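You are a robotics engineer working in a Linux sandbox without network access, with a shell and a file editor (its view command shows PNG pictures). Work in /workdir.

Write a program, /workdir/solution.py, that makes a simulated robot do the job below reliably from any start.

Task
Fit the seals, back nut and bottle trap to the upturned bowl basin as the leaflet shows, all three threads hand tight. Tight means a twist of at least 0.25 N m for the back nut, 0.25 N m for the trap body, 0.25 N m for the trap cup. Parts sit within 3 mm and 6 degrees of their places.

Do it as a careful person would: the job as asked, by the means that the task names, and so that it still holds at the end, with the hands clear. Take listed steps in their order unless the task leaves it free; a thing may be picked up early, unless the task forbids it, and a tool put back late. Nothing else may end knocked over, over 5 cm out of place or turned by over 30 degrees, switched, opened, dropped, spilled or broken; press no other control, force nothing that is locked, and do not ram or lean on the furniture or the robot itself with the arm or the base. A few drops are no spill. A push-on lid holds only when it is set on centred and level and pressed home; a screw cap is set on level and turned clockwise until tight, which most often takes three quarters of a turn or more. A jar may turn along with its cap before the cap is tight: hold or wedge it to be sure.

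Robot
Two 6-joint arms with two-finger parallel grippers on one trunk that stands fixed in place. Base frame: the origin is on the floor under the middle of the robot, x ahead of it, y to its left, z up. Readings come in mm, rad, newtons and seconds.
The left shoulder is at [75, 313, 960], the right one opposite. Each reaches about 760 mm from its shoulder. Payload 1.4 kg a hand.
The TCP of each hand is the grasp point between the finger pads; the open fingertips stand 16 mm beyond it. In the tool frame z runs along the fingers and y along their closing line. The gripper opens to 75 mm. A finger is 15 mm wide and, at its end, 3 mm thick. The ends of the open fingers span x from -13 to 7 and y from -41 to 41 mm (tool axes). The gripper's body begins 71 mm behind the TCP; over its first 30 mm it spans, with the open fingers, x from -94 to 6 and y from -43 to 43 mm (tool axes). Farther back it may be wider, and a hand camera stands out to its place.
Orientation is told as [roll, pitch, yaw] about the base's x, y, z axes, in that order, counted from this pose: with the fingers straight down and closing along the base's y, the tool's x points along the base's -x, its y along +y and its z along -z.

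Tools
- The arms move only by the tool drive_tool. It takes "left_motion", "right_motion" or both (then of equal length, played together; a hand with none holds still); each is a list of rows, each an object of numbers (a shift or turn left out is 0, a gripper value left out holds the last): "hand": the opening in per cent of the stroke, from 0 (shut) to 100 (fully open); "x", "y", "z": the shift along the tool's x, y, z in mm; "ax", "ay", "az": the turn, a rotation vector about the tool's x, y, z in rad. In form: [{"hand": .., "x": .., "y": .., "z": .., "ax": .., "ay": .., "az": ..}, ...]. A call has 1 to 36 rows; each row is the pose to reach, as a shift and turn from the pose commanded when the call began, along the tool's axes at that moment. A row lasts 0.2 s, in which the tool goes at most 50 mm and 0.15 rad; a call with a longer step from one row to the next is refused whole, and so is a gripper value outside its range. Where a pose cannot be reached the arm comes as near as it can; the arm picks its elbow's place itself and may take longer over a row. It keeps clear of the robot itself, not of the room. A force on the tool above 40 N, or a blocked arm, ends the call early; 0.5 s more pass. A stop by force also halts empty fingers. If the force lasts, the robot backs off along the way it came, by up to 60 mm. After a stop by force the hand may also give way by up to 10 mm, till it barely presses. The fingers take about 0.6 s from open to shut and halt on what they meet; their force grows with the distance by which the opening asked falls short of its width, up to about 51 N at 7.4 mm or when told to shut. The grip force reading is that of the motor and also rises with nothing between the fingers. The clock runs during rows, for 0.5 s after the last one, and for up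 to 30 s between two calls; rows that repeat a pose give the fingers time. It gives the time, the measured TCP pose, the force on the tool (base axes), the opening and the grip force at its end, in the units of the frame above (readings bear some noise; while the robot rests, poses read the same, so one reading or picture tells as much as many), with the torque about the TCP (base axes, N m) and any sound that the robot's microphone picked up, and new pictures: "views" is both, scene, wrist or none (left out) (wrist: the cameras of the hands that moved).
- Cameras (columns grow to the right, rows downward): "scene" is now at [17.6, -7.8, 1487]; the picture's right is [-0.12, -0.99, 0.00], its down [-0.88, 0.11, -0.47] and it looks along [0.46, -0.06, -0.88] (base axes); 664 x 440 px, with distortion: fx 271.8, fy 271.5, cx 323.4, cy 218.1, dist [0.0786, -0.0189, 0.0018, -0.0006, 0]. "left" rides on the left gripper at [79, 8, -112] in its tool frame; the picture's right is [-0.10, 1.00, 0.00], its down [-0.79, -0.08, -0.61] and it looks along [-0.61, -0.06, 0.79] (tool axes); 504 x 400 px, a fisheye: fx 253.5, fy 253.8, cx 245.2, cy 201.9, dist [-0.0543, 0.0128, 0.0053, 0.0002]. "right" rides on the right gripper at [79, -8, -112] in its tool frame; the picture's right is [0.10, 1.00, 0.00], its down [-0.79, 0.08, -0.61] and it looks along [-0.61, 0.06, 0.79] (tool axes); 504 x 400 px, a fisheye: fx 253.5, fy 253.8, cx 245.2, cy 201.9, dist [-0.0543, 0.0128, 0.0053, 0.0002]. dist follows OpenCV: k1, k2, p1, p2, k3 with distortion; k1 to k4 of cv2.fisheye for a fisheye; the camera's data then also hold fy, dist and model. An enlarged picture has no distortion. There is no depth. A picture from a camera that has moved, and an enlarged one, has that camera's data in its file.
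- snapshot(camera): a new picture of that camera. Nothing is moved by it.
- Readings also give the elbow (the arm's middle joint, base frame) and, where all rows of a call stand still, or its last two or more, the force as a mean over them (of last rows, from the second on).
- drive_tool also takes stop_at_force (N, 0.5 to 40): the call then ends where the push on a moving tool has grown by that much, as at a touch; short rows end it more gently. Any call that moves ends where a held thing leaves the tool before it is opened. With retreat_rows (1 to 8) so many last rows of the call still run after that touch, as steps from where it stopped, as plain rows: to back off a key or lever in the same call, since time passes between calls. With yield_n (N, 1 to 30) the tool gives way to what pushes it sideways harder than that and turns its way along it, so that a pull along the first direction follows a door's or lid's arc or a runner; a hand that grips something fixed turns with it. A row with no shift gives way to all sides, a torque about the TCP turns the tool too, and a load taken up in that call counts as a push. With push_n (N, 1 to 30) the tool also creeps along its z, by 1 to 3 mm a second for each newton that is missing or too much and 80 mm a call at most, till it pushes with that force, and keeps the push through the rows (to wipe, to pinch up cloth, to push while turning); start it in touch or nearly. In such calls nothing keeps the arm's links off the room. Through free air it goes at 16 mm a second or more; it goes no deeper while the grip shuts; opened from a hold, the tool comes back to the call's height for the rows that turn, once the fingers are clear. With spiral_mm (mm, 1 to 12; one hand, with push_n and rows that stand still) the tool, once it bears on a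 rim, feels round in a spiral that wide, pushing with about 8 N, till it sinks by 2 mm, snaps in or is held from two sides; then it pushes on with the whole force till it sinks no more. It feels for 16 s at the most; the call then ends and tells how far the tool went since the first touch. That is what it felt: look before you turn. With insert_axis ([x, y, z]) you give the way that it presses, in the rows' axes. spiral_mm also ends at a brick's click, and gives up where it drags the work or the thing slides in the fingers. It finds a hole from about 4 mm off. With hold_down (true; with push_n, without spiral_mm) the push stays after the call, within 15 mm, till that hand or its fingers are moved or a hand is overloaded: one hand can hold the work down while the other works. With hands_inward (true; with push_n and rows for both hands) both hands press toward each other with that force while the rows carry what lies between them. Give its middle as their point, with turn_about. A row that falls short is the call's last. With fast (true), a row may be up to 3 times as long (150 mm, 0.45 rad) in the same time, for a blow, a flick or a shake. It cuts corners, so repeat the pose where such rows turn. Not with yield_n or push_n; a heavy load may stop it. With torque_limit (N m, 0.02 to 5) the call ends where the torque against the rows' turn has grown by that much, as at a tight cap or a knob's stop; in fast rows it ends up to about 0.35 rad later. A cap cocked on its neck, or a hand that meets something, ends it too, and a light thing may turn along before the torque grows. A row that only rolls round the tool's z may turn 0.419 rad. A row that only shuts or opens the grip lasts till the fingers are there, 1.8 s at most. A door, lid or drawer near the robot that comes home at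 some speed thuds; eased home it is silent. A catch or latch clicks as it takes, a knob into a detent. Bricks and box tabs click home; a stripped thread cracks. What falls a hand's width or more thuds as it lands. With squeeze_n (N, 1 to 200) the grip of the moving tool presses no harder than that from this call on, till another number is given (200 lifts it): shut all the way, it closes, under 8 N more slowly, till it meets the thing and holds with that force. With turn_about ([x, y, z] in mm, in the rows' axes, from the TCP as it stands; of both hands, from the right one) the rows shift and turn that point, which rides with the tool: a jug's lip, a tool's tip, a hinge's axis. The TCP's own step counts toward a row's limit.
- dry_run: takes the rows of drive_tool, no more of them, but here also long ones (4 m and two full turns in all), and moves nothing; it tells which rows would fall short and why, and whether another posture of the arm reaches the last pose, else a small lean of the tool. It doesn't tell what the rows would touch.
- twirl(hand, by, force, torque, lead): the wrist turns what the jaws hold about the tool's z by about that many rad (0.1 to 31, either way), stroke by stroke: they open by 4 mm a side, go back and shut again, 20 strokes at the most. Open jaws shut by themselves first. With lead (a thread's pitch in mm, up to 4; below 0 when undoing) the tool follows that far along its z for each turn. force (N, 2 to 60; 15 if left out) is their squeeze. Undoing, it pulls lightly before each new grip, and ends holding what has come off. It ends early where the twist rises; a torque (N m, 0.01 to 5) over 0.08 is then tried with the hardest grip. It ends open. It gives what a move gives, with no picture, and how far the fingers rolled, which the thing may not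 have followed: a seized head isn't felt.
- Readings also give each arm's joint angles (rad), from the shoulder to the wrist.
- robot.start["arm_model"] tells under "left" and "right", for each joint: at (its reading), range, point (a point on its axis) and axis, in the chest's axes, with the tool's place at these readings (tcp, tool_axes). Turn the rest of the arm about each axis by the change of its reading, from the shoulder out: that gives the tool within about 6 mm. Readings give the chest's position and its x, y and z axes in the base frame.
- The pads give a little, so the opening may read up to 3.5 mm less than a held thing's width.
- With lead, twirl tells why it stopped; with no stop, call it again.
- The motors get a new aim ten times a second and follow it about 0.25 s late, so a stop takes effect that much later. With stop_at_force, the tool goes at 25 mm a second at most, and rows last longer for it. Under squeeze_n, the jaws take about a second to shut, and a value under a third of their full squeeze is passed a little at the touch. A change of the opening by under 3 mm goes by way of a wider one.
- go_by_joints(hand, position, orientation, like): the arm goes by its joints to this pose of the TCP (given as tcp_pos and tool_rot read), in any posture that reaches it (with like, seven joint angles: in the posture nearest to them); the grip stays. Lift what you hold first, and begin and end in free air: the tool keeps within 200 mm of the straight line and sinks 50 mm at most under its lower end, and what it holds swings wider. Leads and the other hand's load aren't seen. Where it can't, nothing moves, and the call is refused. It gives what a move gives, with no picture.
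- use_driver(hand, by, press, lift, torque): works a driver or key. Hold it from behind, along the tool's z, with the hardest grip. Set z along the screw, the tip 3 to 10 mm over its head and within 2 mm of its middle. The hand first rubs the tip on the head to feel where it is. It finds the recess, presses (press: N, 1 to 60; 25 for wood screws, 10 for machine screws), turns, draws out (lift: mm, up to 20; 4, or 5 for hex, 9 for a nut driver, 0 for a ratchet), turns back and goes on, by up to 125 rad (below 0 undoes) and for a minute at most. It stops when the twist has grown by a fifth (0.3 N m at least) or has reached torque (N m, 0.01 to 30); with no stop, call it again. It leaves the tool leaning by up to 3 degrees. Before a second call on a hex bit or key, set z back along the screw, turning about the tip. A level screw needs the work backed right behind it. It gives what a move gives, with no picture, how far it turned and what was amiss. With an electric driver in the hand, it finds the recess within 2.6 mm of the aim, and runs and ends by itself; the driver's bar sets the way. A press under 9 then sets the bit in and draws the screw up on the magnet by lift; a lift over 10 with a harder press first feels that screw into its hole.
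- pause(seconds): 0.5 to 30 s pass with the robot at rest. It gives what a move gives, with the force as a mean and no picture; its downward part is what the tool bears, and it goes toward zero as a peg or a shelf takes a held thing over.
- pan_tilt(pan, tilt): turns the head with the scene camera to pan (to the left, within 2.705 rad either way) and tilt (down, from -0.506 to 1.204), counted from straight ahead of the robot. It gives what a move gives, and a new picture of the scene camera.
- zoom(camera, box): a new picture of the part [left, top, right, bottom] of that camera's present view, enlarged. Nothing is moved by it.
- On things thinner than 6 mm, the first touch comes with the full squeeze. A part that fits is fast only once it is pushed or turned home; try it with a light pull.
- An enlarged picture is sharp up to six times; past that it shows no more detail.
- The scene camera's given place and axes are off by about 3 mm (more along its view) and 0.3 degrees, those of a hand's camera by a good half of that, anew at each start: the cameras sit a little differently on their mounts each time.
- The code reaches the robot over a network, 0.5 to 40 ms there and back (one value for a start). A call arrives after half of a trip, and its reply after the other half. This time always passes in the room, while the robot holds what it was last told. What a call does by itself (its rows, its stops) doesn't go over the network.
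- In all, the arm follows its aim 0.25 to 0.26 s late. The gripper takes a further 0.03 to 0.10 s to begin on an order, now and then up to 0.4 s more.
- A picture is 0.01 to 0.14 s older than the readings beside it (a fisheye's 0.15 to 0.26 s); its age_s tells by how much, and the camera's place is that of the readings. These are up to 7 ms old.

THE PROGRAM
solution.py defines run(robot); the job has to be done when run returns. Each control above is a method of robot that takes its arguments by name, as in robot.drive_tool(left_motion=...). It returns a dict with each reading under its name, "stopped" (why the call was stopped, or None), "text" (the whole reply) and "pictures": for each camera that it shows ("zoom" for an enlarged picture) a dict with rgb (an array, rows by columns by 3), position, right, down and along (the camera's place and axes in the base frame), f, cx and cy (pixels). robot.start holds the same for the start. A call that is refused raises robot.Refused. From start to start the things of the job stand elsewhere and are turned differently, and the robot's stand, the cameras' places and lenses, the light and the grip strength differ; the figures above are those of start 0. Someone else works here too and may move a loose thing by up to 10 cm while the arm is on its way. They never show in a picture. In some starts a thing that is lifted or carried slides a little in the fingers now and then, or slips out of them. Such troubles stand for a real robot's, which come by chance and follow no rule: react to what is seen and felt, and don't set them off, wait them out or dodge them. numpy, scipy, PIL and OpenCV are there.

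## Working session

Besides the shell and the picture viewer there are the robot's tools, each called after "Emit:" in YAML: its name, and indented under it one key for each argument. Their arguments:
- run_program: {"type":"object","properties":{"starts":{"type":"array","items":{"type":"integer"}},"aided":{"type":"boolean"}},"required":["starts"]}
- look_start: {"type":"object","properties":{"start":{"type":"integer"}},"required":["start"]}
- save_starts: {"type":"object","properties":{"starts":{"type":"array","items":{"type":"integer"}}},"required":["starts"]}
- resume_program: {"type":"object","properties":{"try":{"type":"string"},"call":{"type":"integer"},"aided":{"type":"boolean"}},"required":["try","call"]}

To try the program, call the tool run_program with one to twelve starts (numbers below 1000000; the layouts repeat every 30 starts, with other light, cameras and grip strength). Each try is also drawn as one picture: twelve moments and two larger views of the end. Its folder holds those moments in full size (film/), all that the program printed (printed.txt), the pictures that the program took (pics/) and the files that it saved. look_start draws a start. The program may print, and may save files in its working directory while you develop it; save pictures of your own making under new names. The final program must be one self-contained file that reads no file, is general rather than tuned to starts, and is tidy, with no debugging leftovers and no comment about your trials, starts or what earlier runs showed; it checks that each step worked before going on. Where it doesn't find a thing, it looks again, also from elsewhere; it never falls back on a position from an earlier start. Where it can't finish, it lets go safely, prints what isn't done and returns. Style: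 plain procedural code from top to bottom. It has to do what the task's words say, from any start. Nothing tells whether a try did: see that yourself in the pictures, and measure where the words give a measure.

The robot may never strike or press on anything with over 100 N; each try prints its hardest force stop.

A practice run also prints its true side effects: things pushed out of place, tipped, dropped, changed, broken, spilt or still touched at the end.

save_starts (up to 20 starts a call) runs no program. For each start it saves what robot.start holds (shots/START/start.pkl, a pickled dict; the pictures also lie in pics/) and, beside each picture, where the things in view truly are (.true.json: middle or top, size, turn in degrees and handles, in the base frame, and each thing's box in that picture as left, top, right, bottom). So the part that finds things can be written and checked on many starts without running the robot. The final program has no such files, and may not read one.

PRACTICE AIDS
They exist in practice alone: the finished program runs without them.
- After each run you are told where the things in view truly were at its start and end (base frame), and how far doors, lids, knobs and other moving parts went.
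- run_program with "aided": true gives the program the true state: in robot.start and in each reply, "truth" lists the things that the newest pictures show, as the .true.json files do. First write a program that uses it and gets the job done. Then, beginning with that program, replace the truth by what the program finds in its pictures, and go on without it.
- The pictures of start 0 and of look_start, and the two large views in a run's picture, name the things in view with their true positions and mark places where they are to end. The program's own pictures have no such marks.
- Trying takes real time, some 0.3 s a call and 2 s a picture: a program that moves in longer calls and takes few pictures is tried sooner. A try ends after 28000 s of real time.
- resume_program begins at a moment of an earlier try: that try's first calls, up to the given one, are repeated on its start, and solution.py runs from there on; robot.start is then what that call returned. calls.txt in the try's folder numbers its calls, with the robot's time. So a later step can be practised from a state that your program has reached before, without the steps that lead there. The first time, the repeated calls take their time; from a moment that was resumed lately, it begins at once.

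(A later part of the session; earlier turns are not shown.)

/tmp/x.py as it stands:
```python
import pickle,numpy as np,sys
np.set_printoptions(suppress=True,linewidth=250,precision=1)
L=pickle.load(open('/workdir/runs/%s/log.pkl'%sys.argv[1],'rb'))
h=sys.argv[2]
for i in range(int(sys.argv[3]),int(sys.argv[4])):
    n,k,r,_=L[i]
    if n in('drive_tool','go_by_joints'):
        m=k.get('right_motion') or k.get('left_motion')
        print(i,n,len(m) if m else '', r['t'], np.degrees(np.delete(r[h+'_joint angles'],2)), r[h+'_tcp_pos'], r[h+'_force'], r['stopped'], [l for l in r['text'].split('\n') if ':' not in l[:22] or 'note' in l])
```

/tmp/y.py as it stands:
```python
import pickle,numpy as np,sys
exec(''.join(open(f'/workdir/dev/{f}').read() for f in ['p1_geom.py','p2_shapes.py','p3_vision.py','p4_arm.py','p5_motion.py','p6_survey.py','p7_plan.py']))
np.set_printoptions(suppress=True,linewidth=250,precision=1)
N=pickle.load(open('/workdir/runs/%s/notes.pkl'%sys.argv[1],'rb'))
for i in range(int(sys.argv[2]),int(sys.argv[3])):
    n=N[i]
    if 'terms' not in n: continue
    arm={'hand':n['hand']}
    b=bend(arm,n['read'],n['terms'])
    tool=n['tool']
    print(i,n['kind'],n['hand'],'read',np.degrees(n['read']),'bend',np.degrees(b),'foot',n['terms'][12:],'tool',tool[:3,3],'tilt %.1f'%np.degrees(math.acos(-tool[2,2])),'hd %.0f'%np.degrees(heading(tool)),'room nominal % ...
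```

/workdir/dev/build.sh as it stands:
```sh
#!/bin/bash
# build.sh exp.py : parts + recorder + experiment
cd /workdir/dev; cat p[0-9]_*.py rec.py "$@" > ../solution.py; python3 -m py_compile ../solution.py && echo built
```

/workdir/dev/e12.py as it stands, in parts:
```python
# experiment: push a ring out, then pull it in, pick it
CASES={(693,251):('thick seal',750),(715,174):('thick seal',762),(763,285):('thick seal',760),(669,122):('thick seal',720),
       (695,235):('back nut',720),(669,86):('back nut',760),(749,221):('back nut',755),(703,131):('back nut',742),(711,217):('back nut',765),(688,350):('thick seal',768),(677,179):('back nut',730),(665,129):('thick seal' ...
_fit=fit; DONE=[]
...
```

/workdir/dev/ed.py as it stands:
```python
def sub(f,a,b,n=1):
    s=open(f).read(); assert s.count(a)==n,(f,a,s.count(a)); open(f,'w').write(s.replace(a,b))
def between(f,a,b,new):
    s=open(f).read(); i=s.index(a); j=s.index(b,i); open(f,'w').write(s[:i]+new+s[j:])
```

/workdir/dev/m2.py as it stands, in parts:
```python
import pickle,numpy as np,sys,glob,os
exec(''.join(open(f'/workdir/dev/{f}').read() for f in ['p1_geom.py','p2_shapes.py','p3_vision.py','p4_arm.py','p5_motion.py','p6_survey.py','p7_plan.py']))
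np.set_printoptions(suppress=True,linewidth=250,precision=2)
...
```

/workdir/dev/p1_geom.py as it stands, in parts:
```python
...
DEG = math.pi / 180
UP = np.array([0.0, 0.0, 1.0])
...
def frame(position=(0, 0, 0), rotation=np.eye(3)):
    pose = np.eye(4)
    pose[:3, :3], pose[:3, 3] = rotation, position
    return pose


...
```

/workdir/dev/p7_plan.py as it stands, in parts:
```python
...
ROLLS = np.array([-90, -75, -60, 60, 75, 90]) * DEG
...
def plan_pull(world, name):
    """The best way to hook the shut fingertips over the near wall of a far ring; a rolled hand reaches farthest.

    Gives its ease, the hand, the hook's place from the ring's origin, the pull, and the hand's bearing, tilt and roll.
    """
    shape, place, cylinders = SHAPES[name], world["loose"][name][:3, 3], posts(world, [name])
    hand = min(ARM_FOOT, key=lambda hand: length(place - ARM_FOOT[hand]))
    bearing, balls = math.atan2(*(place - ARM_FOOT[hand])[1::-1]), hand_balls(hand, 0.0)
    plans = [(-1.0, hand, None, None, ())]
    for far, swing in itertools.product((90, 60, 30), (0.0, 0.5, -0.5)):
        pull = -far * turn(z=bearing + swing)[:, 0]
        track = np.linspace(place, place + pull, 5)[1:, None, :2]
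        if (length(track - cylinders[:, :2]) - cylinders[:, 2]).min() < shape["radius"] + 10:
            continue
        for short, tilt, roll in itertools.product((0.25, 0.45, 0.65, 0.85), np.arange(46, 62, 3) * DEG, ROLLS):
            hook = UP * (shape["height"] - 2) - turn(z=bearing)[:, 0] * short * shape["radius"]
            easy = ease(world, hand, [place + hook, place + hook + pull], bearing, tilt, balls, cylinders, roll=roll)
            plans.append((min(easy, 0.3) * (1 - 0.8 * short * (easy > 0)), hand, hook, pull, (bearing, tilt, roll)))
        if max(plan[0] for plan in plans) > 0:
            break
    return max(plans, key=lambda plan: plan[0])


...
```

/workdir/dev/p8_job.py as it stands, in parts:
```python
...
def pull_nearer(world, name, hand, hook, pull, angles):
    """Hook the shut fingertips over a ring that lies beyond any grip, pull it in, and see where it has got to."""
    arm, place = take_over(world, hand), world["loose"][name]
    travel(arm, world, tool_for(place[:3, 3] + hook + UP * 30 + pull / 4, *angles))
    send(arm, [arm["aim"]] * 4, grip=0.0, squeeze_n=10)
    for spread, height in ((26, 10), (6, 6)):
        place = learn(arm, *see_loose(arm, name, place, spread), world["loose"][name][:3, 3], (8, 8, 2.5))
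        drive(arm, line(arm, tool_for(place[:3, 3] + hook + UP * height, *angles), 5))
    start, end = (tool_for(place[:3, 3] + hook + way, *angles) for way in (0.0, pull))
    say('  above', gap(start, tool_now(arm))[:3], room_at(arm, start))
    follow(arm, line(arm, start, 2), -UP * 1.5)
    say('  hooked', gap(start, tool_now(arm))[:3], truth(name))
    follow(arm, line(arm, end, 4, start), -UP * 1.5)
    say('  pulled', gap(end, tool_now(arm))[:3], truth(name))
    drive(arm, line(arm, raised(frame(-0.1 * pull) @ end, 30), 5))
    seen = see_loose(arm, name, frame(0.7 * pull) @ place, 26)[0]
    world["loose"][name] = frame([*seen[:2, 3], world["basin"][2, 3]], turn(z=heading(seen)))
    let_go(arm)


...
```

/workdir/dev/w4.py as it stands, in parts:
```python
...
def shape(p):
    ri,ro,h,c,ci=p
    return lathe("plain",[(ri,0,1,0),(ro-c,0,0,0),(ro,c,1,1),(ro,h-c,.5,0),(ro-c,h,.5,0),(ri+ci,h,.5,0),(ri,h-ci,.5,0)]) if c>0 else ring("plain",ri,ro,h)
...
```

```bash
cd /workdir/runs && for s in 241 248 257 250 253 254; do echo == $s; grep -v "travel\|survey\|  stack\|fingers\|## done" 030_start$s/trace.txt | awk '/pushed/||/limit/{print;if(/## pushed/)f=1;next} f' | cut -c1-170; done
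```

```text
== 241
149s c65 n15 ## pushed thick seal 749.92 T[812.0, 268.0] z0 yaw156 tilt0
149s c65 n15 ## FAILED fit thick seal pushed
165s c78 n17 take -1.00
165s c78 n17 # pull thick seal 0.11 ['left', array([-18.51, 0.79, 6.90]), array([-89.92, 3.84, -0.00])] [-2.44 61.00 75.00]
193s c82 n18   part thick seal [1.18 7.55 -3.22] [0.56 -0.08 -0.00] 0.88 T[812.0, 268.0] z0 yaw156 tilt0
196s c84 n19   part thick seal [-0.69 -2.46 -1.38] [0.18 0.13 0.00] 0.94 T[812.0, 268.0] z0 yaw156 tilt0
198s c85 n19   above [0.51 1.05 5.50] 11.44
200s c86 n19   hooked [0.60 1.25 1.89] T[812.0, 268.0] z0 yaw156 tilt0
206s c87 n19   pulled [-0.81 0.07 -3.27] T[774.0, 268.0] z0 yaw157 tilt0
209s c89 n20   part thick seal [26.36 -2.18 1.23] [-0.08 -0.10 -0.00] 0.92 T[774.0, 268.0] z0 yaw157 tilt0
212s c91 n20 ## pulled T[774.0, 268.0] z0 yaw157 tilt0
212s c91 n20 take -0.12
212s c91 n20 # pull thick seal 0.24 ['left', array([-7.12, 0.27, 6.90]), array([-89.94, 3.36, -0.00])] [-2.14 49.00 -90.00]
228s c95 n21   part thick seal [-2.87 -2.60 -1.51] [-0.32 -0.22 -0.00] 0.80 T[774.0, 268.0] z0 yaw157 tilt0
231s c97 n22   part thick seal [-0.20 -0.44 -1.12] [0.60 0.18 0.00] 0.86 T[774.0, 268.0] z0 yaw157 tilt0
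233s c98 n22   above [1.45 0.68 9.50] 20.35
236s c99 n22   hooked [-0.61 1.24 -0.25] T[774.0, 268.0] z0 yaw157 tilt0
242s c100 n22   pulled [-1.04 2.59 -3.58] T[730.0, 268.0] z0 yaw153 tilt0
244s c102 n23   part thick seal [18.81 -1.75 0.60] [0.05 -0.10 -0.00] 0.79 T[730.0, 268.0] z0 yaw153 tilt0
247s c104 n23 ## pulled T[730.0, 268.0] z0 yaw153 tilt0
247s c104 n23 take 0.61
cpu 42
== 248
138s c61 n13 ## pushed thick seal 762.51 T[811.0, 179.0] z0 yaw-65 tilt0
138s c61 n13 ## FAILED fit thick seal pushed
154s c76 n15 take -1.00
154s c76 n15 # pull thick seal 0.03 ['left', array([-23.90, 3.96, 6.90]), array([-59.19, 9.80, -0.00])] [-9.40 61.00 -90.00]
183s c80 n16   part thick seal [2.31 3.04 -1.43] [0.42 -0.35 -0.00] 0.86 T[811.0, 179.0] z0 yaw-65 tilt0
186s c82 n17   part thick seal [1.00 -2.51 3.32] [-0.04 -0.38 -0.00] 0.93 T[811.0, 179.0] z0 yaw-65 tilt0
188s c83 n17   above [0.77 0.27 8.69] 5.08
191s c84 n17   hooked [-1.40 0.29 0.39] T[812.0, 179.0] z0 yaw-65 tilt0
195s c85 n17   pulled [-1.93 2.55 -5.82] T[812.0, 179.0] z0 yaw-65 tilt0
198s c87 n18   part thick seal [40.36 -8.63 -2.52] [-0.04 0.25 0.00] 0.91 T[812.0, 179.0] z0 yaw-65 tilt0
201s c89 n18 ## pulled T[812.0, 179.0] z0 yaw-65 tilt0
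201s c89 n18 take -1.00
201s c89 n18 # pull thick seal 0.02 ['left', array([-23.90, 3.98, 6.90]), array([-59.18, 9.87, -0.00])] [-9.46 61.00 -90.00]
212s c92 n19   part thick seal [0.18 1.90 -1.31] [0.43 -0.26 -0.00] 0.86 T[812.0, 179.0] z0 yaw-65 tilt0
215s c94 n20   part thick seal [0.01 0.02 -0.10] [0.01 -0.05 -0.00] 0.94 T[812.0, 179.0] z0 yaw-65 tilt0
217s c95 n20   above [1.02 -0.51 9.69] 5.67
219s c96 n20   hooked [1.09 -0.36 3.30] T[813.0, 179.0] z0 yaw-65 tilt0
224s c97 n20   pulled [-1.11 0.79 -3.98] T[813.0, 179.0] z0 yaw-65 tilt0
226s c99 n21   part thick seal [42.61 -9.26 0.26] [-0.02 -0.04 -0.00] 0.91 T[813.0, 179.0] z0 yaw-65 tilt0
230s c101 n21 ## pulled T[813.0, 179.0] z0 yaw-65 tilt0
230s c101 n21 take -1.00
230s c101 n21 # pull thick seal 0.01 ['left', array([-23.89, 3.99, 6.90]), array([-59.18, 9.89, -0.00])] [-9.48 61.00 -90.00]
241s c104 n22   part thick seal [-0.43 1.89 -2.38] [0.32 -0.15 -0.00] 0.85 T[813.0, 179.0] z0 yaw-65 tilt0
244s c106 n23   part thick seal [2.00 0.66 3.10] [0.04 -0.31 -0.00] 0.94 T[813.0, 179.0] z0 yaw-65 tilt0
246s c107 n23   above [-0.26 -0.46 5.16] 3.68
248s c108 n23   hooked [0.26 -0.42 1.17] T[814.0, 179.0] z0 yaw-65 tilt0
252s c109 n23   pulled [-1.95 0.59 -5.48] T[814.0, 179.0] z0 yaw-65 tilt0
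256s c111 n24   part thick seal [40.47 -9.81 -2.40] [-0.09 0.15 0.00] 0.89 T[814.0, 179.0] z0 yaw-65 tilt0
259s c113 n24 ## pulled T[814.0, 179.0] z0 yaw-65 tilt0
cpu 40
== 257
112s c47 n11 ## pushed thick seal 760.80 T[820.0, 291.0] z0 yaw70 tilt0
112s c47 n11 ## FAILED fit thick seal pushed
127s c60 n13 take -1.00
127s c60 n13 # pull thick seal 0.08 ['left', array([-24.22, 0.20, 6.90]), array([-90.00, 0.74, -0.00])] [-0.47 61.00 75.00]
155s c64 n14   part thick seal [-0.73 3.92 -1.39] [0.02 0.05 -0.00] 0.88 T[820.0, 291.0] z0 yaw70 tilt0
158s c66 n15   part thick seal [0.67 -2.93 0.77] [0.05 -0.04 0.00] 0.92 T[820.0, 291.0] z0 yaw70 tilt0
160s c67 n15   above [1.76 1.30 8.56] 14.18
162s c68 n15   hooked [0.09 1.19 2.80] T[820.0, 291.0] z0 yaw70 tilt0
168s c69 n15   pulled [-0.51 0.39 -4.23] T[820.0, 291.0] z0 yaw70 tilt0
171s c71 n16   part thick seal [56.31 -2.01 1.96] [-0.25 0.49 0.00] 0.62 T[820.0, 291.0] z0 yaw70 tilt0
174s c73 n16 ## pulled T[820.0, 291.0] z0 yaw70 tilt0
174s c73 n16 take -1.00
174s c73 n16 # pull thick seal 0.13 ['left', array([-18.52, 0.17, 6.90]), array([-90.00, 0.84, -0.00])] [-0.54 61.00 75.00]
186s c76 n17   part thick seal [6.18 0.02 -0.92] [0.04 0.02 -0.00] 0.91 T[820.0, 291.0] z0 yaw70 tilt0
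189s c77 n17   far [-5.07 -2.02 -12.95]
189s c78 n18   part thick seal [1.24 0.48 -0.01] [0.03 0.07 0.00] 0.92 T[820.0, 291.0] z0 yaw70 tilt0
192s c79 n18   above [1.30 0.84 7.10] 7.59
194s c80 n18   hooked [2.20 0.56 1.46] T[820.0, 291.0] z0 yaw70 tilt0
200s c81 n18   pulled [-0.77 -1.20 -4.11] T[793.0, 290.0] z0 yaw71 tilt0
203s c83 n19   part thick seal [35.02 -0.01 1.63] [0.01 -0.16 0.00] 0.93 T[793.0, 290.0] z0 yaw71 tilt0
206s c85 n19 ## pulled T[793.0, 290.0] z0 yaw71 tilt0
206s c85 n19 take -0.41
206s c85 n19 # pull thick seal 0.24 ['left', array([-7.12, 0.05, 6.90]), array([-90.00, 0.66, -0.00])] [-0.42 55.00 90.00]
218s c88 n20   part thick seal [0.31 -1.97 0.37] [0.08 -0.27 -0.00] 0.86 T[793.0, 290.0] z0 yaw71 tilt0
221s c90 n21   part thick seal [-0.13 -0.87 -0.74] [-0.00 0.13 -0.00] 0.90 T[793.0, 290.0] z0 yaw71 tilt0
223s c91 n21   above [1.22 1.60 7.92] 18.17
225s c92 n21   hooked [-0.06 0.26 -0.44] T[793.0, 290.0] z0 yaw71 tilt0
231s c93 n21   pulled [-1.20 -1.95 -3.87] T[740.0, 288.0] z0 yaw78 tilt0
234s c95 n22   part thick seal [9.57 0.36 -0.06] [0.03 -0.03 -0.00] 0.86 T[740.0, 288.0] z0 yaw78 tilt0
237s c97 n22 ## pulled T[740.0, 288.0] z0 yaw78 tilt0
cpu 40
== 250
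185s c78 n19 ## pushed back nut 757.56 T[782.0, 65.0] z0 yaw122 tilt0
185s c78 n19 ## FAILED fit thick seal pushed
200s c92 n21 take -0.93
200s c92 n21 # pull back nut 0.20 ['left', array([-6.98, 2.31, 9.50]), array([-85.44, 28.28, -0.00])] [-18.31 61.00 90.00]
231s c96 n22   part back nut [-2.12 4.93 -5.21] [0.07 0.12 -0.04] 0.89 T[782.0, 65.0] z0 yaw122 tilt0
234s c98 n23   part back nut [4.58 -3.32 -2.38] [0.09 0.20 -0.33] 0.86 T[782.0, 65.0] z0 yaw122 tilt0
236s c99 n23   above [2.50 -0.03 7.62] 13.49
239s c100 n23   hooked [2.66 -0.94 0.43] T[783.0, 65.0] z0 yaw122 tilt0
245s c101 n23   pulled [1.29 -0.72 -1.40] T[781.0, 66.0] z0 yaw123 tilt0
247s c103 n24   part back nut [49.57 -17.17 5.00] [-0.20 -0.19 0.98] 0.89 T[781.0, 66.0] z0 yaw123 tilt0
250s c105 n24 ## pulled T[781.0, 66.0] z0 yaw123 tilt0
250s c105 n24 take -0.62
250s c105 n24 # pull back nut 0.24 ['left', array([-6.98, 2.30, 9.50]), array([-85.49, 28.13, -0.00])] [-18.22 58.00 -90.00]
268s c109 n25   part back nut [3.07 -2.26 -1.70] [-0.08 -0.12 0.57] 0.90 T[781.0, 66.0] z0 yaw123 tilt0
271s c111 n26   part back nut [6.88 -2.95 -2.91] [-0.04 0.13 -0.01] 0.90 T[781.0, 66.0] z0 yaw123 tilt0
273s c112 n26   above [-0.93 -1.94 9.23] 8.25
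275s c113 n26   hooked [-0.55 -1.55 0.85] T[780.0, 66.0] z0 yaw122 tilt0
281s c114 n26   pulled [0.37 0.81 -3.01] T[780.0, 66.0] z0 yaw122 tilt0
284s c116 n27   part back nut [45.59 -15.30 5.03] [-0.16 0.02 -1.37] 0.28 T[780.0, 66.0] z0 yaw122 tilt0
284s c116 n27 ## FAILED fit thick seal it isn't where it lay
302s c129 n29 take -0.93
302s c129 n29 # pull back nut 0.23 ['left', array([-6.98, 2.31, 9.50]), array([-85.46, 28.23, -0.00])] [-18.28 61.00 75.00]
334s c133 n30   part back nut [-0.75 4.71 -1.84] [0.00 -0.03 0.15] 0.87 T[780.0, 66.0] z0 yaw122 tilt0
337s c135 n31   part back nut [5.42 -4.52 -2.00] [-0.16 0.24 -0.35] 0.87 T[780.0, 66.0] z0 yaw122 tilt0
339s c136 n31   above [-2.16 0.70 1.37] 10.59
341s c137 n31   hooked [-1.23 0.33 -1.93] T[780.0, 66.0] z0 yaw122 tilt0
347s c138 n31   pulled [-2.36 0.42 -5.02] T[777.0, 67.0] z0 yaw122 tilt0
350s c140 n32   part back nut [47.05 -15.07 3.10] [0.08 -0.14 -0.18] 0.85 T[777.0, 67.0] z0 yaw122 tilt0
353s c142 n32 ## pulled T[777.0, 67.0] z0 yaw122 tilt0
353s c142 n32 take -0.63
353s c142 n32 # pull back nut 0.24 ['left', array([-6.99, 2.29, 9.50]), array([-85.53, 28.00, -0.00])] [-18.13 55.00 -90.00]
369s c146 n33   part back nut [2.98 -3.14 -0.72] [-0.16 -0.14 0.58] 0.89 T[777.0, 67.0] z0 yaw122 tilt0
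373s c148 n34   part back nut [7.66 -2.88 -1.34] [0.07 -0.02 0.03] 0.91 T[778.0, 67.0] z0 yaw122 tilt0
375s c149 n34   FAR [-5.53 1.85 -14.55] [0.00 1.39 -1.84 3.29 0.18 -0.36]
377s c151 n34 STOP stopped in row 4 (left hand): the force on the tool passed its limit at 40 N (the readings are from after the stop); the commanded pose is now the meas
378s c152 n34 ## FAILED fit thick seal stopped in row 4 (left hand): the force on the tool passed its limit at 40 N (the readings are from after the stop); the commanded 
394s c165 n36 take -0.95
394s c165 n36 # pull back nut 0.24 ['left', array([-6.98, 2.31, 9.50]), array([-85.46, 28.23, -0.00])] [-18.28 58.00 -90.00]
426s c169 n37   part back nut [-2.45 2.13 -1.07] [-0.09 -0.16 0.38] 0.88 T[777.0, 67.0] z0 yaw122 tilt0
429s c171 n38   part back nut [4.59 -1.09 -0.40] [-0.02 -0.05 -0.05] 0.90 T[777.0, 67.0] z0 yaw122 tilt0
432s c172 n38   above [2.21 -0.97 5.46] 15.28
433s c173 n38   hooked [1.49 -0.86 -0.18] T[780.0, 66.0] z0 yaw122 tilt0
439s c174 n38   pulled [-0.96 2.32 -4.55] T[749.0, 76.0] z0 yaw115 tilt0
442s c176 n39   part back nut [22.94 -10.05 2.51] [0.02 -0.09 -6.89] 0.89 T[749.0, 76.0] z0 yaw115 tilt0
445s c178 n39 ## pulled T[749.0, 76.0] z0 yaw115 tilt0
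445s c178 n39 take 0.11
445s c178 n39 take 0.11
cpu 91
== 253
121s c50 n13 ## pushed back nut 753.12 T[810.0, 222.0] z0 yaw-51 tilt0
121s c50 n13 ## FAILED fit thick seal pushed
137s c64 n15 take -1.00
137s c64 n15 # pull back nut 0.06 ['left', array([-24.85, 2.62, 9.50]), array([-89.50, 9.43, -0.00])] [-6.01 61.00 -60.00]
165s c68 n16   part back nut [-2.28 1.03 0.46] [0.24 0.06 0.28] 0.88 T[810.0, 222.0] z0 yaw-51 tilt0
168s c70 n17   part back nut [-0.19 -0.98 0.49] [-0.17 0.01 0.21] 0.87 T[810.0, 222.0] z0 yaw-51 tilt0
170s c71 n17   above [3.12 -0.38 13.75] 15.22
173s c72 n17   hooked [0.05 0.44 0.39] T[810.0, 222.0] z0 yaw-51 tilt0
179s c73 n17   pulled [-4.14 1.70 -7.64] T[810.0, 222.0] z0 yaw-51 tilt0
182s c75 n18   part back nut [63.25 -8.12 0.18] [-0.01 -0.12 -0.14] 0.83 T[810.0, 222.0] z0 yaw-51 tilt0
185s c77 n18 ## pulled T[810.0, 222.0] z0 yaw-51 tilt0
185s c77 n18 take -1.00
185s c77 n18 # pull back nut 0.06 ['left', array([-19.00, 2.04, 9.50]), array([-89.48, 9.62, -0.00])] [-6.14 61.00 -60.00]
197s c80 n19   part back nut [-0.46 2.03 -0.02] [0.25 0.06 -0.02] 0.88 T[810.0, 222.0] z0 yaw-51 tilt0
200s c82 n20   part back nut [0.01 -0.21 0.37] [-0.28 0.05 -0.27] 0.86 T[810.0, 222.0] z0 yaw-51 tilt0
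202s c83 n20   above [0.83 1.05 8.49] 9.35
204s c84 n20   hooked [2.14 0.58 0.32] T[812.0, 222.0] z0 yaw-51 tilt0
210s c85 n20   pulled [-3.23 0.61 -6.52] T[777.0, 228.0] z0 yaw-52 tilt0
213s c87 n21   part back nut [30.45 -2.45 0.19] [0.08 -0.24 -0.28] 0.84 T[777.0, 228.0] z0 yaw-52 tilt0
216s c89 n21 ## pulled T[777.0, 228.0] z0 yaw-52 tilt0
216s c89 n21 take -0.56
216s c89 n21 # pull back nut 0.24 ['left', array([-7.31, 0.76, 9.50]), array([-89.52, 9.30, -0.00])] [-5.93 55.00 -60.00]
229s c92 n22   part back nut [-0.02 1.89 0.57] [0.18 -0.01 0.17] 0.91 T[777.0, 228.0] z0 yaw-52 tilt0
232s c94 n23   part back nut [-0.70 0.11 -1.06] [0.04 0.15 0.23] 0.89 T[777.0, 228.0] z0 yaw-52 tilt0
234s c95 n23   above [0.14 -1.67 6.50] 17.09
236s c96 n23   hooked [-0.07 -1.36 -3.40] T[777.0, 228.0] z0 yaw-52 tilt0
242s c97 n23   pulled [1.96 1.79 1.24] T[696.0, 241.0] z0 yaw-54 tilt0
244s c99 n24   part back nut [-19.06 5.03 0.65] [-0.12 -0.07 -2.48] 0.91 T[695.0, 241.0] z0 yaw-54 tilt0
248s c101 n24 ## pulled T[695.0, 241.0] z0 yaw-54 tilt0
cpu 42
== 254
169s c72 n18 ## pushed back nut 762.03 T[823.0, 220.0] z0 yaw17 tilt0
169s c72 n18 ## FAILED fit thick seal pushed
185s c88 n20 take -1.00
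185s c88 n20 # pull back nut 0.09 ['left', array([-19.03, 1.79, 9.50]), array([-89.60, 8.45, -0.00])] [-5.39 61.00 90.00]
216s c92 n21   part back nut [-1.60 5.91 -1.38] [0.28 -0.05 0.68] 0.87 T[823.0, 220.0] z0 yaw17 tilt0
220s c94 n22   part back nut [2.31 -1.57 -1.80] [0.08 0.08 -0.29] 0.88 T[823.0, 220.0] z0 yaw17 tilt0
222s c95 n22   above [0.96 0.47 7.35] 10.33
224s c96 n22   hooked [1.21 0.26 3.51] T[823.0, 220.0] z0 yaw17 tilt0
230s c97 n22   pulled [0.13 -1.19 -2.53] T[823.0, 220.0] z0 yaw17 tilt0
232s c99 n23   part back nut [58.75 -5.62 1.99] [-0.10 -0.09 0.05] 0.83 T[823.0, 220.0] z0 yaw17 tilt0
236s c101 n23 ## pulled T[823.0, 220.0] z0 yaw17 tilt0
236s c101 n23 take -1.00
236s c101 n23 # pull back nut 0.12 ['left', array([-19.03, 1.69, 9.50]), array([-89.65, 7.98, -0.00])] [-5.09 61.00 90.00]
247s c104 n24   part back nut [1.06 -1.39 -0.37] [0.14 -0.10 -0.17] 0.89 T[823.0, 220.0] z0 yaw17 tilt0
250s c106 n25   part back nut [1.76 -1.98 -2.52] [0.09 0.18 -0.17] 0.87 T[823.0, 220.0] z0 yaw17 tilt0
253s c107 n25   above [1.37 2.42 7.05] 11.52
255s c108 n25   hooked [2.18 1.18 3.43] T[823.0, 220.0] z0 yaw17 tilt0
260s c109 n25   pulled [-1.32 -0.01 -4.18] T[823.0, 220.0] z0 yaw17 tilt0
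264s c111 n26   part back nut [55.49 -1.12 6.16] [-0.21 -0.98 -15.28] 0.35 T[823.0, 220.0] z0 yaw17 tilt0
264s c111 n26 ## FAILED fit thick seal it isn't where it lay
276s c125 n28 take -1.00
276s c125 n28 # pull back nut 0.08 ['left', array([-19.03, 1.77, 9.50]), array([-89.61, 8.33, -0.00])] [-5.31 61.00 90.00]
305s c129 n29   part back nut [-2.37 5.47 -0.68] [0.16 -0.09 0.77] 0.88 T[823.0, 220.0] z0 yaw17 tilt0
308s c131 n30   part back nut [2.88 -2.32 -0.87] [-0.04 0.02 -0.35] 0.88 T[823.0, 220.0] z0 yaw17 tilt0
310s c132 n30   above [1.39 1.64 7.74] 9.93
313s c133 n30   hooked [0.15 0.35 0.78] T[823.0, 220.0] z0 yaw17 tilt0
319s c134 n30   pulled [-0.72 -0.77 -4.12] T[819.0, 221.0] z0 yaw18 tilt0
322s c136 n31   part back nut [56.02 -3.45 3.19] [-0.06 -0.26 0.44] 0.83 T[819.0, 221.0] z0 yaw18 tilt0
325s c138 n31 ## pulled T[819.0, 221.0] z0 yaw18 tilt0
325s c138 n31 take -1.00
325s c138 n31 # pull back nut 0.12 ['left', array([-19.04, 1.65, 9.50]), array([-89.66, 7.78, -0.00])] [-4.96 61.00 90.00]
336s c141 n32   part back nut [-0.93 -4.00 -1.30] [0.04 0.02 -0.31] 0.86 T[819.0, 221.0] z0 yaw18 tilt0
340s c143 n33   part back nut [2.04 0.43 -0.08] [0.05 0.01 0.06] 0.87 T[819.0, 221.0] z0 yaw18 tilt0
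342s c144 n33   above [-0.13 1.38 6.63] 15.71
344s c145 n33   hooked [0.85 1.33 3.04] T[819.0, 221.0] z0 yaw18 tilt0
350s c146 n33   pulled [-1.47 -0.62 -4.33] T[819.0, 221.0] z0 yaw18 tilt0
353s c148 n34   part back nut [60.95 -2.51 3.83] [0.21 -0.31 0.80] 0.70 T[819.0, 221.0] z0 yaw18 tilt0
356s c150 n34 ## pulled T[819.0, 221.0] z0 yaw18 tilt0
356s c150 n34 take -1.00
356s c150 n34 # pull back nut 0.12 ['left', array([-13.18, 1.15, 9.50]), array([-89.66, 7.84, -0.00])] [-5.00 61.00 90.00]
368s c153 n35   part back nut [0.48 -2.23 -0.82] [0.09 -0.05 -0.70] 0.87 T[819.0, 221.0] z0 yaw18 tilt0
371s c155 n36   part back nut [4.24 -0.66 2.36] [0.04 -0.25 0.03] 0.88 T[819.0, 221.0] z0 yaw18 tilt0
374s c156 n36   above [0.59 0.86 7.40] 7.62
376s c157 n36   hooked [0.31 0.77 0.28] T[820.0, 221.0] z0 yaw17 tilt0
382s c158 n36   pulled [-2.02 -0.35 -6.28] T[815.0, 222.0] z0 yaw18 tilt0
384s c160 n37   part back nut [54.00 -1.69 0.06] [-0.02 0.08 0.53] 0.84 T[815.0, 222.0] z0 yaw18 tilt0
388s c162 n37 ## pulled T[815.0, 222.0] z0 yaw18 tilt0
cpu 72
```

```bash
cd /workdir/dev && python3 /tmp/x.py 030_start250 left 140 156 | cut -c1-150; python3 /tmp/y.py 030_start250 30 36; rm -f ../pics/a.png; python3 vn.py 30 250 22 23 24 33 34 38
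```

```text
141 drive_tool 2 351.0 [ 12.2  63.9  83.5 -35.3  83.   72. ] [683.1, 101.7, 801.1] [-4.4, 1.0, 0.3] None ["left joints allow a turn about the tool's z
142 drive_tool 4 352.7 [ 12.2  63.9  83.3 -35.5  82.9  72.2] [684.4, 101.2, 803.4] [-2.6, 0.2, -1.1] None ["left joints allow a turn about the tool's 
143 drive_tool 36 361.3 [ 23.4  61.3  60.4  -4.3  92.4 -87.1] [724.8, 68.3, 897.3] [1.5, 0.0, 3.1] None ["left joints allow a turn about the tool's z 
144 drive_tool 9 363.6 [ 23.4  71.8  60.9 -14.5  92.5 -87.3] [723.2, 69.3, 806.2] [-5.6, 2.7, 1.7] None ["left joints allow a turn about the tool's z 
145 drive_tool 4 369.3 [ 23.4  71.8  60.8 -14.7  92.5 -87.2] [723.9, 68.8, 807.2] [-4.5, 2.0, 1.8] None ["left joints allow a turn about the tool's z 
147 drive_tool 11 372.6 [ 23.4  83.3  42.1  -7.5  92.6 -87.3] [747.2, 59.2, 785.2] [-10.5, 4.0, 2.2] None ["left joints allow a turn about the tool's 
149 drive_tool 7 374.9 [ 23.4  87.3  33.3  -5.6  92.2 -87.6] [759.4, 52.4, 796.9] [-14.1, 6.0, 4.0] None ["left joints allow a turn about the tool's z
150 go_by_joints  375.6 [ 23.3  87.8  34.3  -5.   92.3 -87.6] [754.4, 55.3, 780.1] [-9.5, 3.2, 1.6] None []
151 drive_tool 5 376.8 [ 23.3  87.4  35.3  -6.8  92.3 -87.6] [756.0, 55.2, 785.2] [-8.4, 4.2, 0.7] stopped in row 4 (left hand): the force on the tool
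152 go_by_joints  377.5 [ 23.3  88.5  33.9  -6.2  92.4 -87.6] [755.9, 55.7, 779.5] [10.7, -5.1, -3.3] None []
153 go_by_joints  378.3 [ 23.3  87.8  35.1  -7.3  92.4 -87.6] [756.6, 55.7, 782.7] [-9.8, 4.0, 1.8] None []
154 drive_tool 2 379.2 [ 23.4  88.   34.5  -7.2  92.4 -87.6] [757.1, 54.6, 784.1] [-3.5, 1.3, 1.2] None ["left joints allow a turn about the tool's z 
155 drive_tool 4 380.9 [ 23.3  87.5  33.4 -10.1  92.5 -88.1] [766.3, 51.3, 811.1] [-5.3, 2.4, 2.5] None ["left joints allow a turn about the tool's z 
30 part left read [-13.5  73.8  59.4 -21.2  96.4 -72.6] bend [-0.4  0.5  1.   5.8 -2.2 -0.3] foot [22.6 -4.4 -5.1] tool [740.2  78.1 768.7] tilt 60.7 hd 43 room nominal 18.7 motor 40.4
31 part left read [-13.   84.   43.2 -15.2  96.6 -72.3] bend [-0.4  0.5  1.   5.8 -2.2 -0.3] foot [22.9 -4.3 -5.2] tool [761.9  76.6 746.3] tilt 60.7 hd 43 room nominal -5.7 motor 16.9
32 part left read [-12.2  63.9  83.5 -35.2  97.  -72. ] bend [-0.4  0.6  0.9  5.8 -2.2 -0.3] foot [22.7 -4.5 -5.3] tool [690.6 101.8 762.1] tilt 60.6 hd 43 room nominal 71.2 motor 79.3
33 part left read [-23.4  71.8  60.8 -14.7  87.5  87.2] bend [-0.4  0.5  1.   5.8 -2.2 -0.3] foot [22.7 -4.5 -5.3] tool [729.2  74.5 769.6] tilt 54.9 hd -108 room nominal 21.6 motor 42.8
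34 part left read [-23.4  83.3  42.1  -7.5  87.4  87.3] bend [-0.4  0.4  1.1  5.8 -2.2 -0.3] foot [22.5 -4.8 -5.1] tool [752.3  65.  746.5] tilt 54.9 hd -108 room nominal -6.1 motor 15.7
```

View /workdir/pics/a.png

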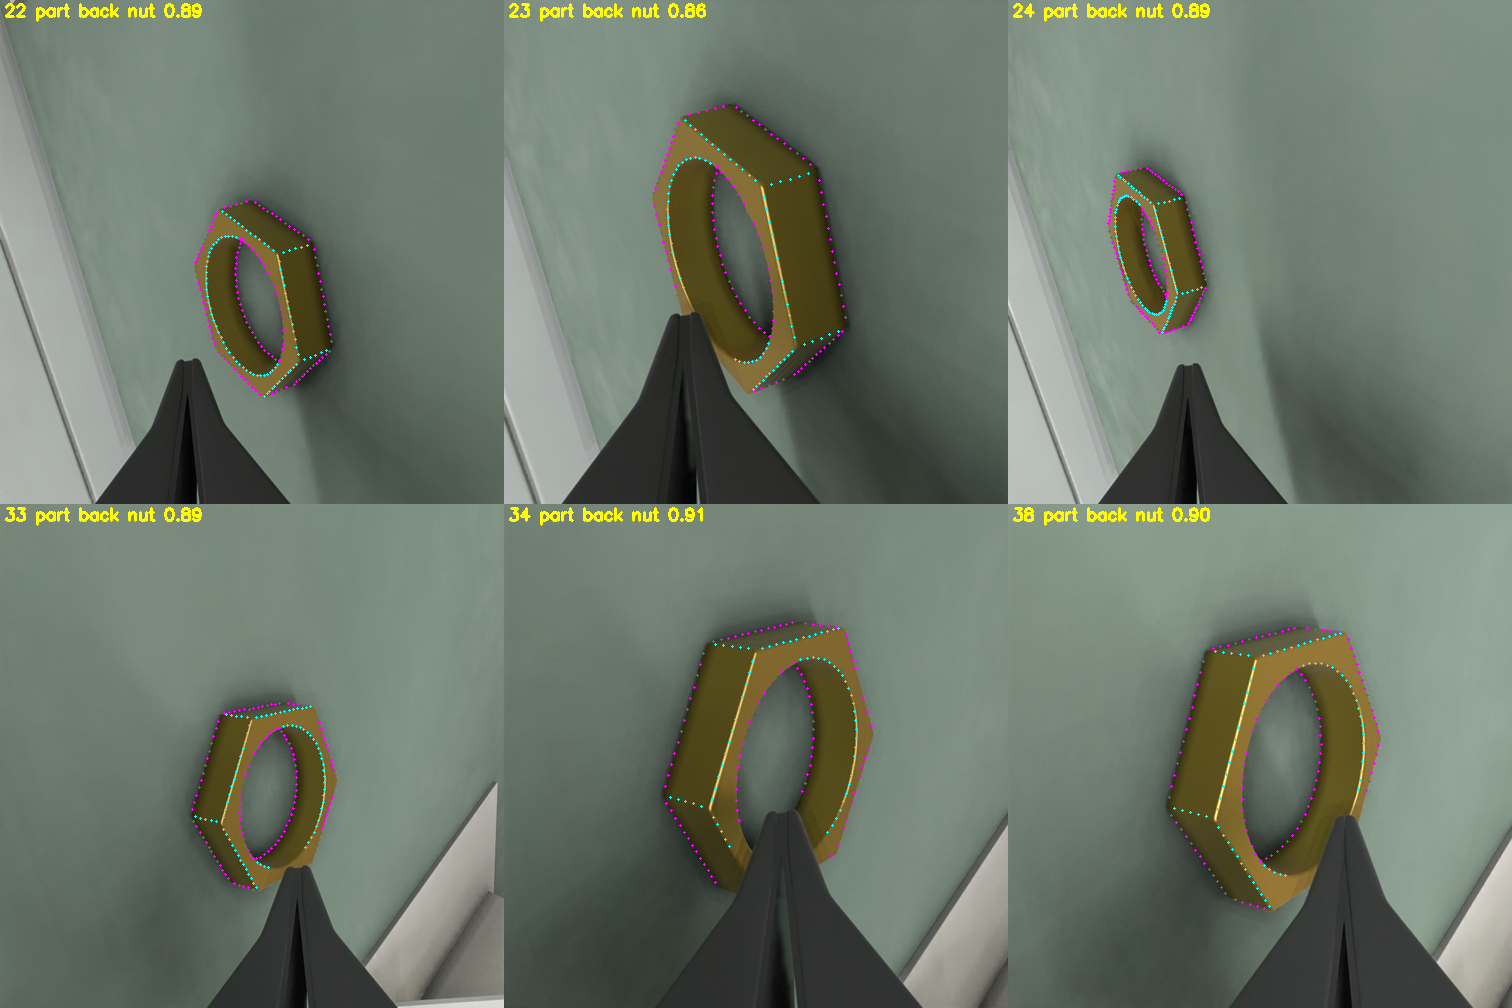

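View /workdir/runs/030_start250/film.png

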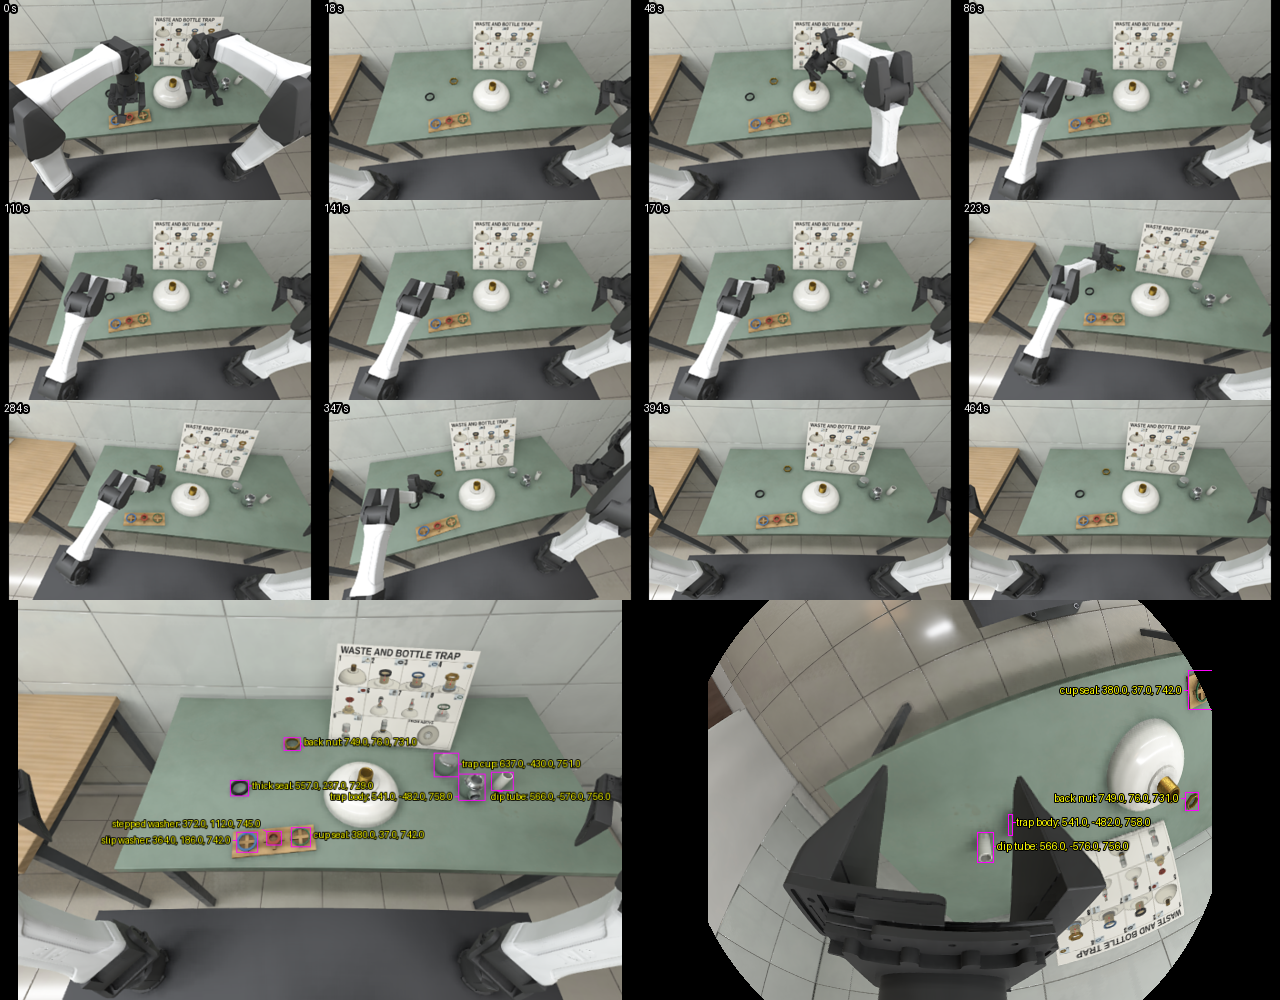

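```bash
cd /workdir/dev && cat > /tmp/e.py <<'E'
import sys; sys.path.insert(0,'/workdir/dev')
from ed import *
f='p7_plan.py'
sub(f,'itertools.product((0.25, 0.45, 0.65, 0.85), np.arange(46, 62, 3) * DEG, ROLLS)','itertools.product((0.3, 0.45, 0.6), np.arange(46, 62, 3) * DEG, ROLLS)')
sub(f,'UP * (shape["height"] - 2) -','UP * (shape["height"] - 4) -')
sub(f,'plans.append((min(easy, 0.3) * (1 - 0.8 * short * (easy > 0)), hand,','plans.append((min(easy, 0.2) * (1.4 - tilt) * (1 - short), hand,')
f='p8_job.py'
sub(f,'-UP * 1.5)','-UP * 4)',2)
sub(f,'((26, 10), (6, 6))','((26, 12), (6, 8))')
sub(f,'frame(0.7 * pull)','frame(0.6 * pull)')
f='e12.py'
sub(f,"('thick seal',760)","('thick seal',756)")
sub(f,"('back nut',760)","('back nut',748)")
sub(f,"('thick seal',762)","('thick seal',745)")
E
python3 /tmp/e.py; ./build.sh e12.py
```

```text
built
```

Emit:
run_program:
  starts: [241,248,257,250,253,254]
  aided: true

```text
start 241: the program ran to its end; ended at 310 s after 135 calls; force stops 0; side effects: none; picture: runs/031_start241/film.png
truly, at the start (base frame, mm): thick seal middle [693.0, 251.0, 729.0], turned 141.0 degrees; slip washer middle [438.0, 249.0, 742.0], turned -80.0 degrees; stepped washer middle [451.0, 175.0, 745.0], turned -80.0 degrees; dip tube middle [648.0, -455.0, 756.0], turned -11.0 degrees; cup seal middle [464.0, 102.0, 742.0], turned -80.0 degrees; back nut middle [355.0, -138.0, 731.0], turned -86.0 degrees; trap body middle [461.0, -448.0, 758.0], turned 115.0 degrees; trap cup middle [578.0, -390.0, 751.0], turned -117.0 degrees; bowl basin middle [535.0, -150.0, 782.0], turned -90.0 degrees; washer board middle [451.0, 175.0, 732.0], turned -80.0 degrees
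truly, at the end (base frame, mm): thick seal middle [763.0, 227.0, 754.0], turned 74.0 degrees; slip washer middle [438.0, 249.0, 742.0], turned -80.0 degrees; stepped washer middle [451.0, 175.0, 745.0], turned -80.0 degrees; dip tube middle [648.0, -455.0, 756.0], turned -11.0 degrees; cup seal middle [464.0, 102.0, 742.0], turned -80.0 degrees; back nut middle [355.0, -138.0, 731.0], turned -86.0 degrees; trap body middle [461.0, -448.0, 758.0], turned 115.0 degrees; trap cup middle [578.0, -390.0, 751.0], turned -117.0 degrees
Trouble at the step fit (thick seal): pushed.
Trouble at the step fit (thick seal): it isn't where it lay.
All parts are seen in their seats, and all three threads were felt to be tight.

start 248: the program ran to its end; ended at 241 s after 104 calls; force stops 0; side effects: none; picture: runs/031_start248/film.png
truly, at the start (base frame, mm): thick seal middle [715.0, 174.0, 729.0], turned -74.0 degrees; slip washer middle [575.0, 309.0, 742.0], turned -103.0 degrees; stepped washer middle [558.0, 236.0, 745.0], turned -103.0 degrees; dip tube middle [438.0, -467.0, 756.0], turned 45.0 degrees; cup seal middle [541.0, 163.0, 742.0], turned -103.0 degrees; back nut middle [438.0, 223.0, 731.0], turned -127.0 degrees; trap body middle [479.0, -330.0, 758.0], turned 71.0 degrees; trap cup middle [621.0, -327.0, 751.0], turned -42.0 degrees; washer board middle [558.0, 236.0, 732.0], turned -103.0 degrees; bowl basin middle [585.0, -100.0, 782.0], turned -90.0 degrees
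truly, at the end (base frame, mm): thick seal middle [670.0, 198.0, 729.0], turned -73.0 degrees; slip washer middle [575.0, 309.0, 742.0], turned -103.0 degrees; stepped washer middle [558.0, 236.0, 745.0], turned -103.0 degrees; dip tube middle [438.0, -467.0, 756.0], turned 45.0 degrees; cup seal middle [541.0, 163.0, 742.0], turned -103.0 degrees; back nut middle [438.0, 223.0, 731.0], turned -127.0 degrees; trap body middle [479.0, -330.0, 758.0], turned 71.0 degrees; trap cup middle [621.0, -327.0, 751.0], turned -42.0 degrees
Trouble at the step fit (thick seal): pushed.
All parts are seen in their seats, and all three threads were felt to be tight.

start 257: the program ran to its end; ended at 252 s after 105 calls; force stops 0; side effects: none; picture: runs/031_start257/film.png
truly, at the start (base frame, mm): thick seal middle [763.0, 285.0, 729.0], turned 71.0 degrees; slip washer middle [465.0, 325.0, 742.0], turned -98.0 degrees; stepped washer middle [454.0, 251.0, 745.0], turned -98.0 degrees; dip tube middle [502.0, -290.0, 756.0], turned 68.0 degrees; cup seal middle [443.0, 177.0, 742.0], turned -98.0 degrees; back nut middle [590.0, 195.0, 731.0], turned -63.0 degrees; trap body middle [409.0, -413.0, 758.0], turned -105.0 degrees; trap cup middle [588.0, -274.0, 751.0], turned -66.0 degrees; washer board middle [454.0, 251.0, 732.0], turned -98.0 degrees; bowl basin middle [535.0, -50.0, 782.0], turned -90.0 degrees
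truly, at the end (base frame, mm): thick seal middle [713.0, 295.0, 729.0], turned 93.0 degrees; slip washer middle [465.0, 325.0, 742.0], turned -98.0 degrees; stepped washer middle [454.0, 251.0, 745.0], turned -98.0 degrees; dip tube middle [502.0, -290.0, 756.0], turned 68.0 degrees; cup seal middle [443.0, 177.0, 742.0], turned -98.0 degrees; back nut middle [590.0, 195.0, 731.0], turned -63.0 degrees; trap body middle [409.0, -413.0, 758.0], turned -105.0 degrees; trap cup middle [588.0, -274.0, 751.0], turned -66.0 degrees; washer board middle [454.0, 251.0, 732.0], turned -98.0 degrees
Trouble at the step fit (thick seal): pushed.
All parts are seen in their seats, and all three threads were felt to be tight.

start 250: the program ran to its end; ended at 317 s after 129 calls; force stops 2, the hardest at 40 N; side effects: none; picture: runs/031_start250/film.png
truly, at the start (base frame, mm): thick seal middle [557.0, 237.0, 729.0], turned -32.0 degrees; slip washer middle [364.0, 186.0, 742.0], turned -84.0 degrees; stepped washer middle [372.0, 112.0, 745.0], turned -84.0 degrees; dip tube middle [566.0, -576.0, 756.0], turned -81.0 degrees; cup seal middle [380.0, 37.0, 742.0], turned -84.0 degrees; back nut middle [669.0, 86.0, 731.0], turned 125.0 degrees; trap body middle [541.0, -482.0, 758.0], turned 88.0 degrees; trap cup middle [637.0, -430.0, 751.0], turned 104.0 degrees; washer board middle [372.0, 112.0, 732.0], turned -84.0 degrees; bowl basin middle [535.0, -150.0, 782.0], turned -90.0 degrees
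truly, at the end (base frame, mm): thick seal middle [557.0, 237.0, 729.0], turned -32.0 degrees; slip washer middle [364.0, 186.0, 742.0], turned -84.0 degrees; stepped washer middle [372.0, 112.0, 745.0], turned -84.0 degrees; dip tube middle [566.0, -576.0, 756.0], turned -81.0 degrees; cup seal middle [380.0, 37.0, 742.0], turned -84.0 degrees; back nut middle [709.0, 87.0, 731.0], turned 115.0 degrees; trap body middle [541.0, -482.0, 758.0], turned 88.0 degrees; trap cup middle [637.0, -430.0, 751.0], turned 104.0 degrees
Trouble at the step fit (thick seal): pushed.
Trouble at the step fit (thick seal): stopped in row 8 (left hand): the force on the tool passed its limit at 40 N (the readings are from after the stop); the commanded pose is now the measured one.
All parts are seen in their seats, and all three threads were felt to be tight.

start 253: the program ran to its end; ended at 192 s after 82 calls; force stops 0; side effects: none; picture: runs/031_start253/film.png
truly, at the start (base frame, mm): thick seal middle [502.0, 477.0, 729.0], turned -97.0 degrees; slip washer middle [617.0, 346.0, 742.0], turned -123.0 degrees; stepped washer middle [576.0, 283.0, 745.0], turned -123.0 degrees; dip tube middle [483.0, -125.0, 756.0], turned -80.0 degrees; cup seal middle [535.0, 220.0, 742.0], turned -123.0 degrees; back nut middle [749.0, 221.0, 731.0], turned -75.0 degrees; trap body middle [548.0, -247.0, 758.0], turned 109.0 degrees; trap cup middle [699.0, -193.0, 751.0], turned 17.0 degrees
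truly, at the end (base frame, mm): thick seal middle [502.0, 477.0, 729.0], turned -97.0 degrees; slip washer middle [617.0, 346.0, 742.0], turned -123.0 degrees; stepped washer middle [576.0, 283.0, 745.0], turned -123.0 degrees; dip tube middle [483.0, -125.0, 756.0], turned -80.0 degrees; cup seal middle [535.0, 220.0, 742.0], turned -123.0 degrees; back nut middle [724.0, 235.0, 731.0], turned -49.0 degrees; trap body middle [548.0, -247.0, 758.0], turned 109.0 degrees; trap cup middle [699.0, -193.0, 751.0], turned 17.0 degrees
Trouble at the step fit (thick seal): pushed.
All parts are seen in their seats, and all three threads were felt to be tight.

start 254: the program ran to its end; ended at 321 s after 136 calls; force stops 0; side effects: none; picture: runs/031_start254/film.png
truly, at the start (base frame, mm): thick seal middle [515.0, 323.0, 729.0], turned -178.0 degrees; slip washer middle [558.0, 196.0, 742.0], turned -100.0 degrees; stepped washer middle [545.0, 122.0, 745.0], turned -100.0 degrees; dip tube middle [662.0, -445.0, 756.0], turned 115.0 degrees; cup seal middle [532.0, 48.0, 742.0], turned -100.0 degrees; back nut middle [711.0, 217.0, 731.0], turned 2.0 degrees; trap body middle [587.0, -355.0, 758.0], turned 115.0 degrees; trap cup middle [471.0, -381.0, 751.0], turned 179.0 degrees; bowl basin middle [585.0, -150.0, 782.0], turned -90.0 degrees; washer board middle [545.0, 122.0, 732.0], turned -100.0 degrees
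truly, at the end (base frame, mm): thick seal middle [515.0, 323.0, 729.0], turned -178.0 degrees; slip washer middle [558.0, 196.0, 742.0], turned -100.0 degrees; stepped washer middle [545.0, 122.0, 745.0], turned -100.0 degrees; dip tube middle [662.0, -445.0, 756.0], turned 115.0 degrees; cup seal middle [532.0, 48.0, 742.0], turned -100.0 degrees; back nut middle [744.0, 229.0, 731.0], turned 33.0 degrees; trap body middle [587.0, -355.0, 758.0], turned 115.0 degrees; trap cup middle [471.0, -381.0, 751.0], turned 179.0 degrees
Trouble at the step fit (thick seal): pushed.
All parts are seen in their seats, and all three threads were felt to be tight.
```

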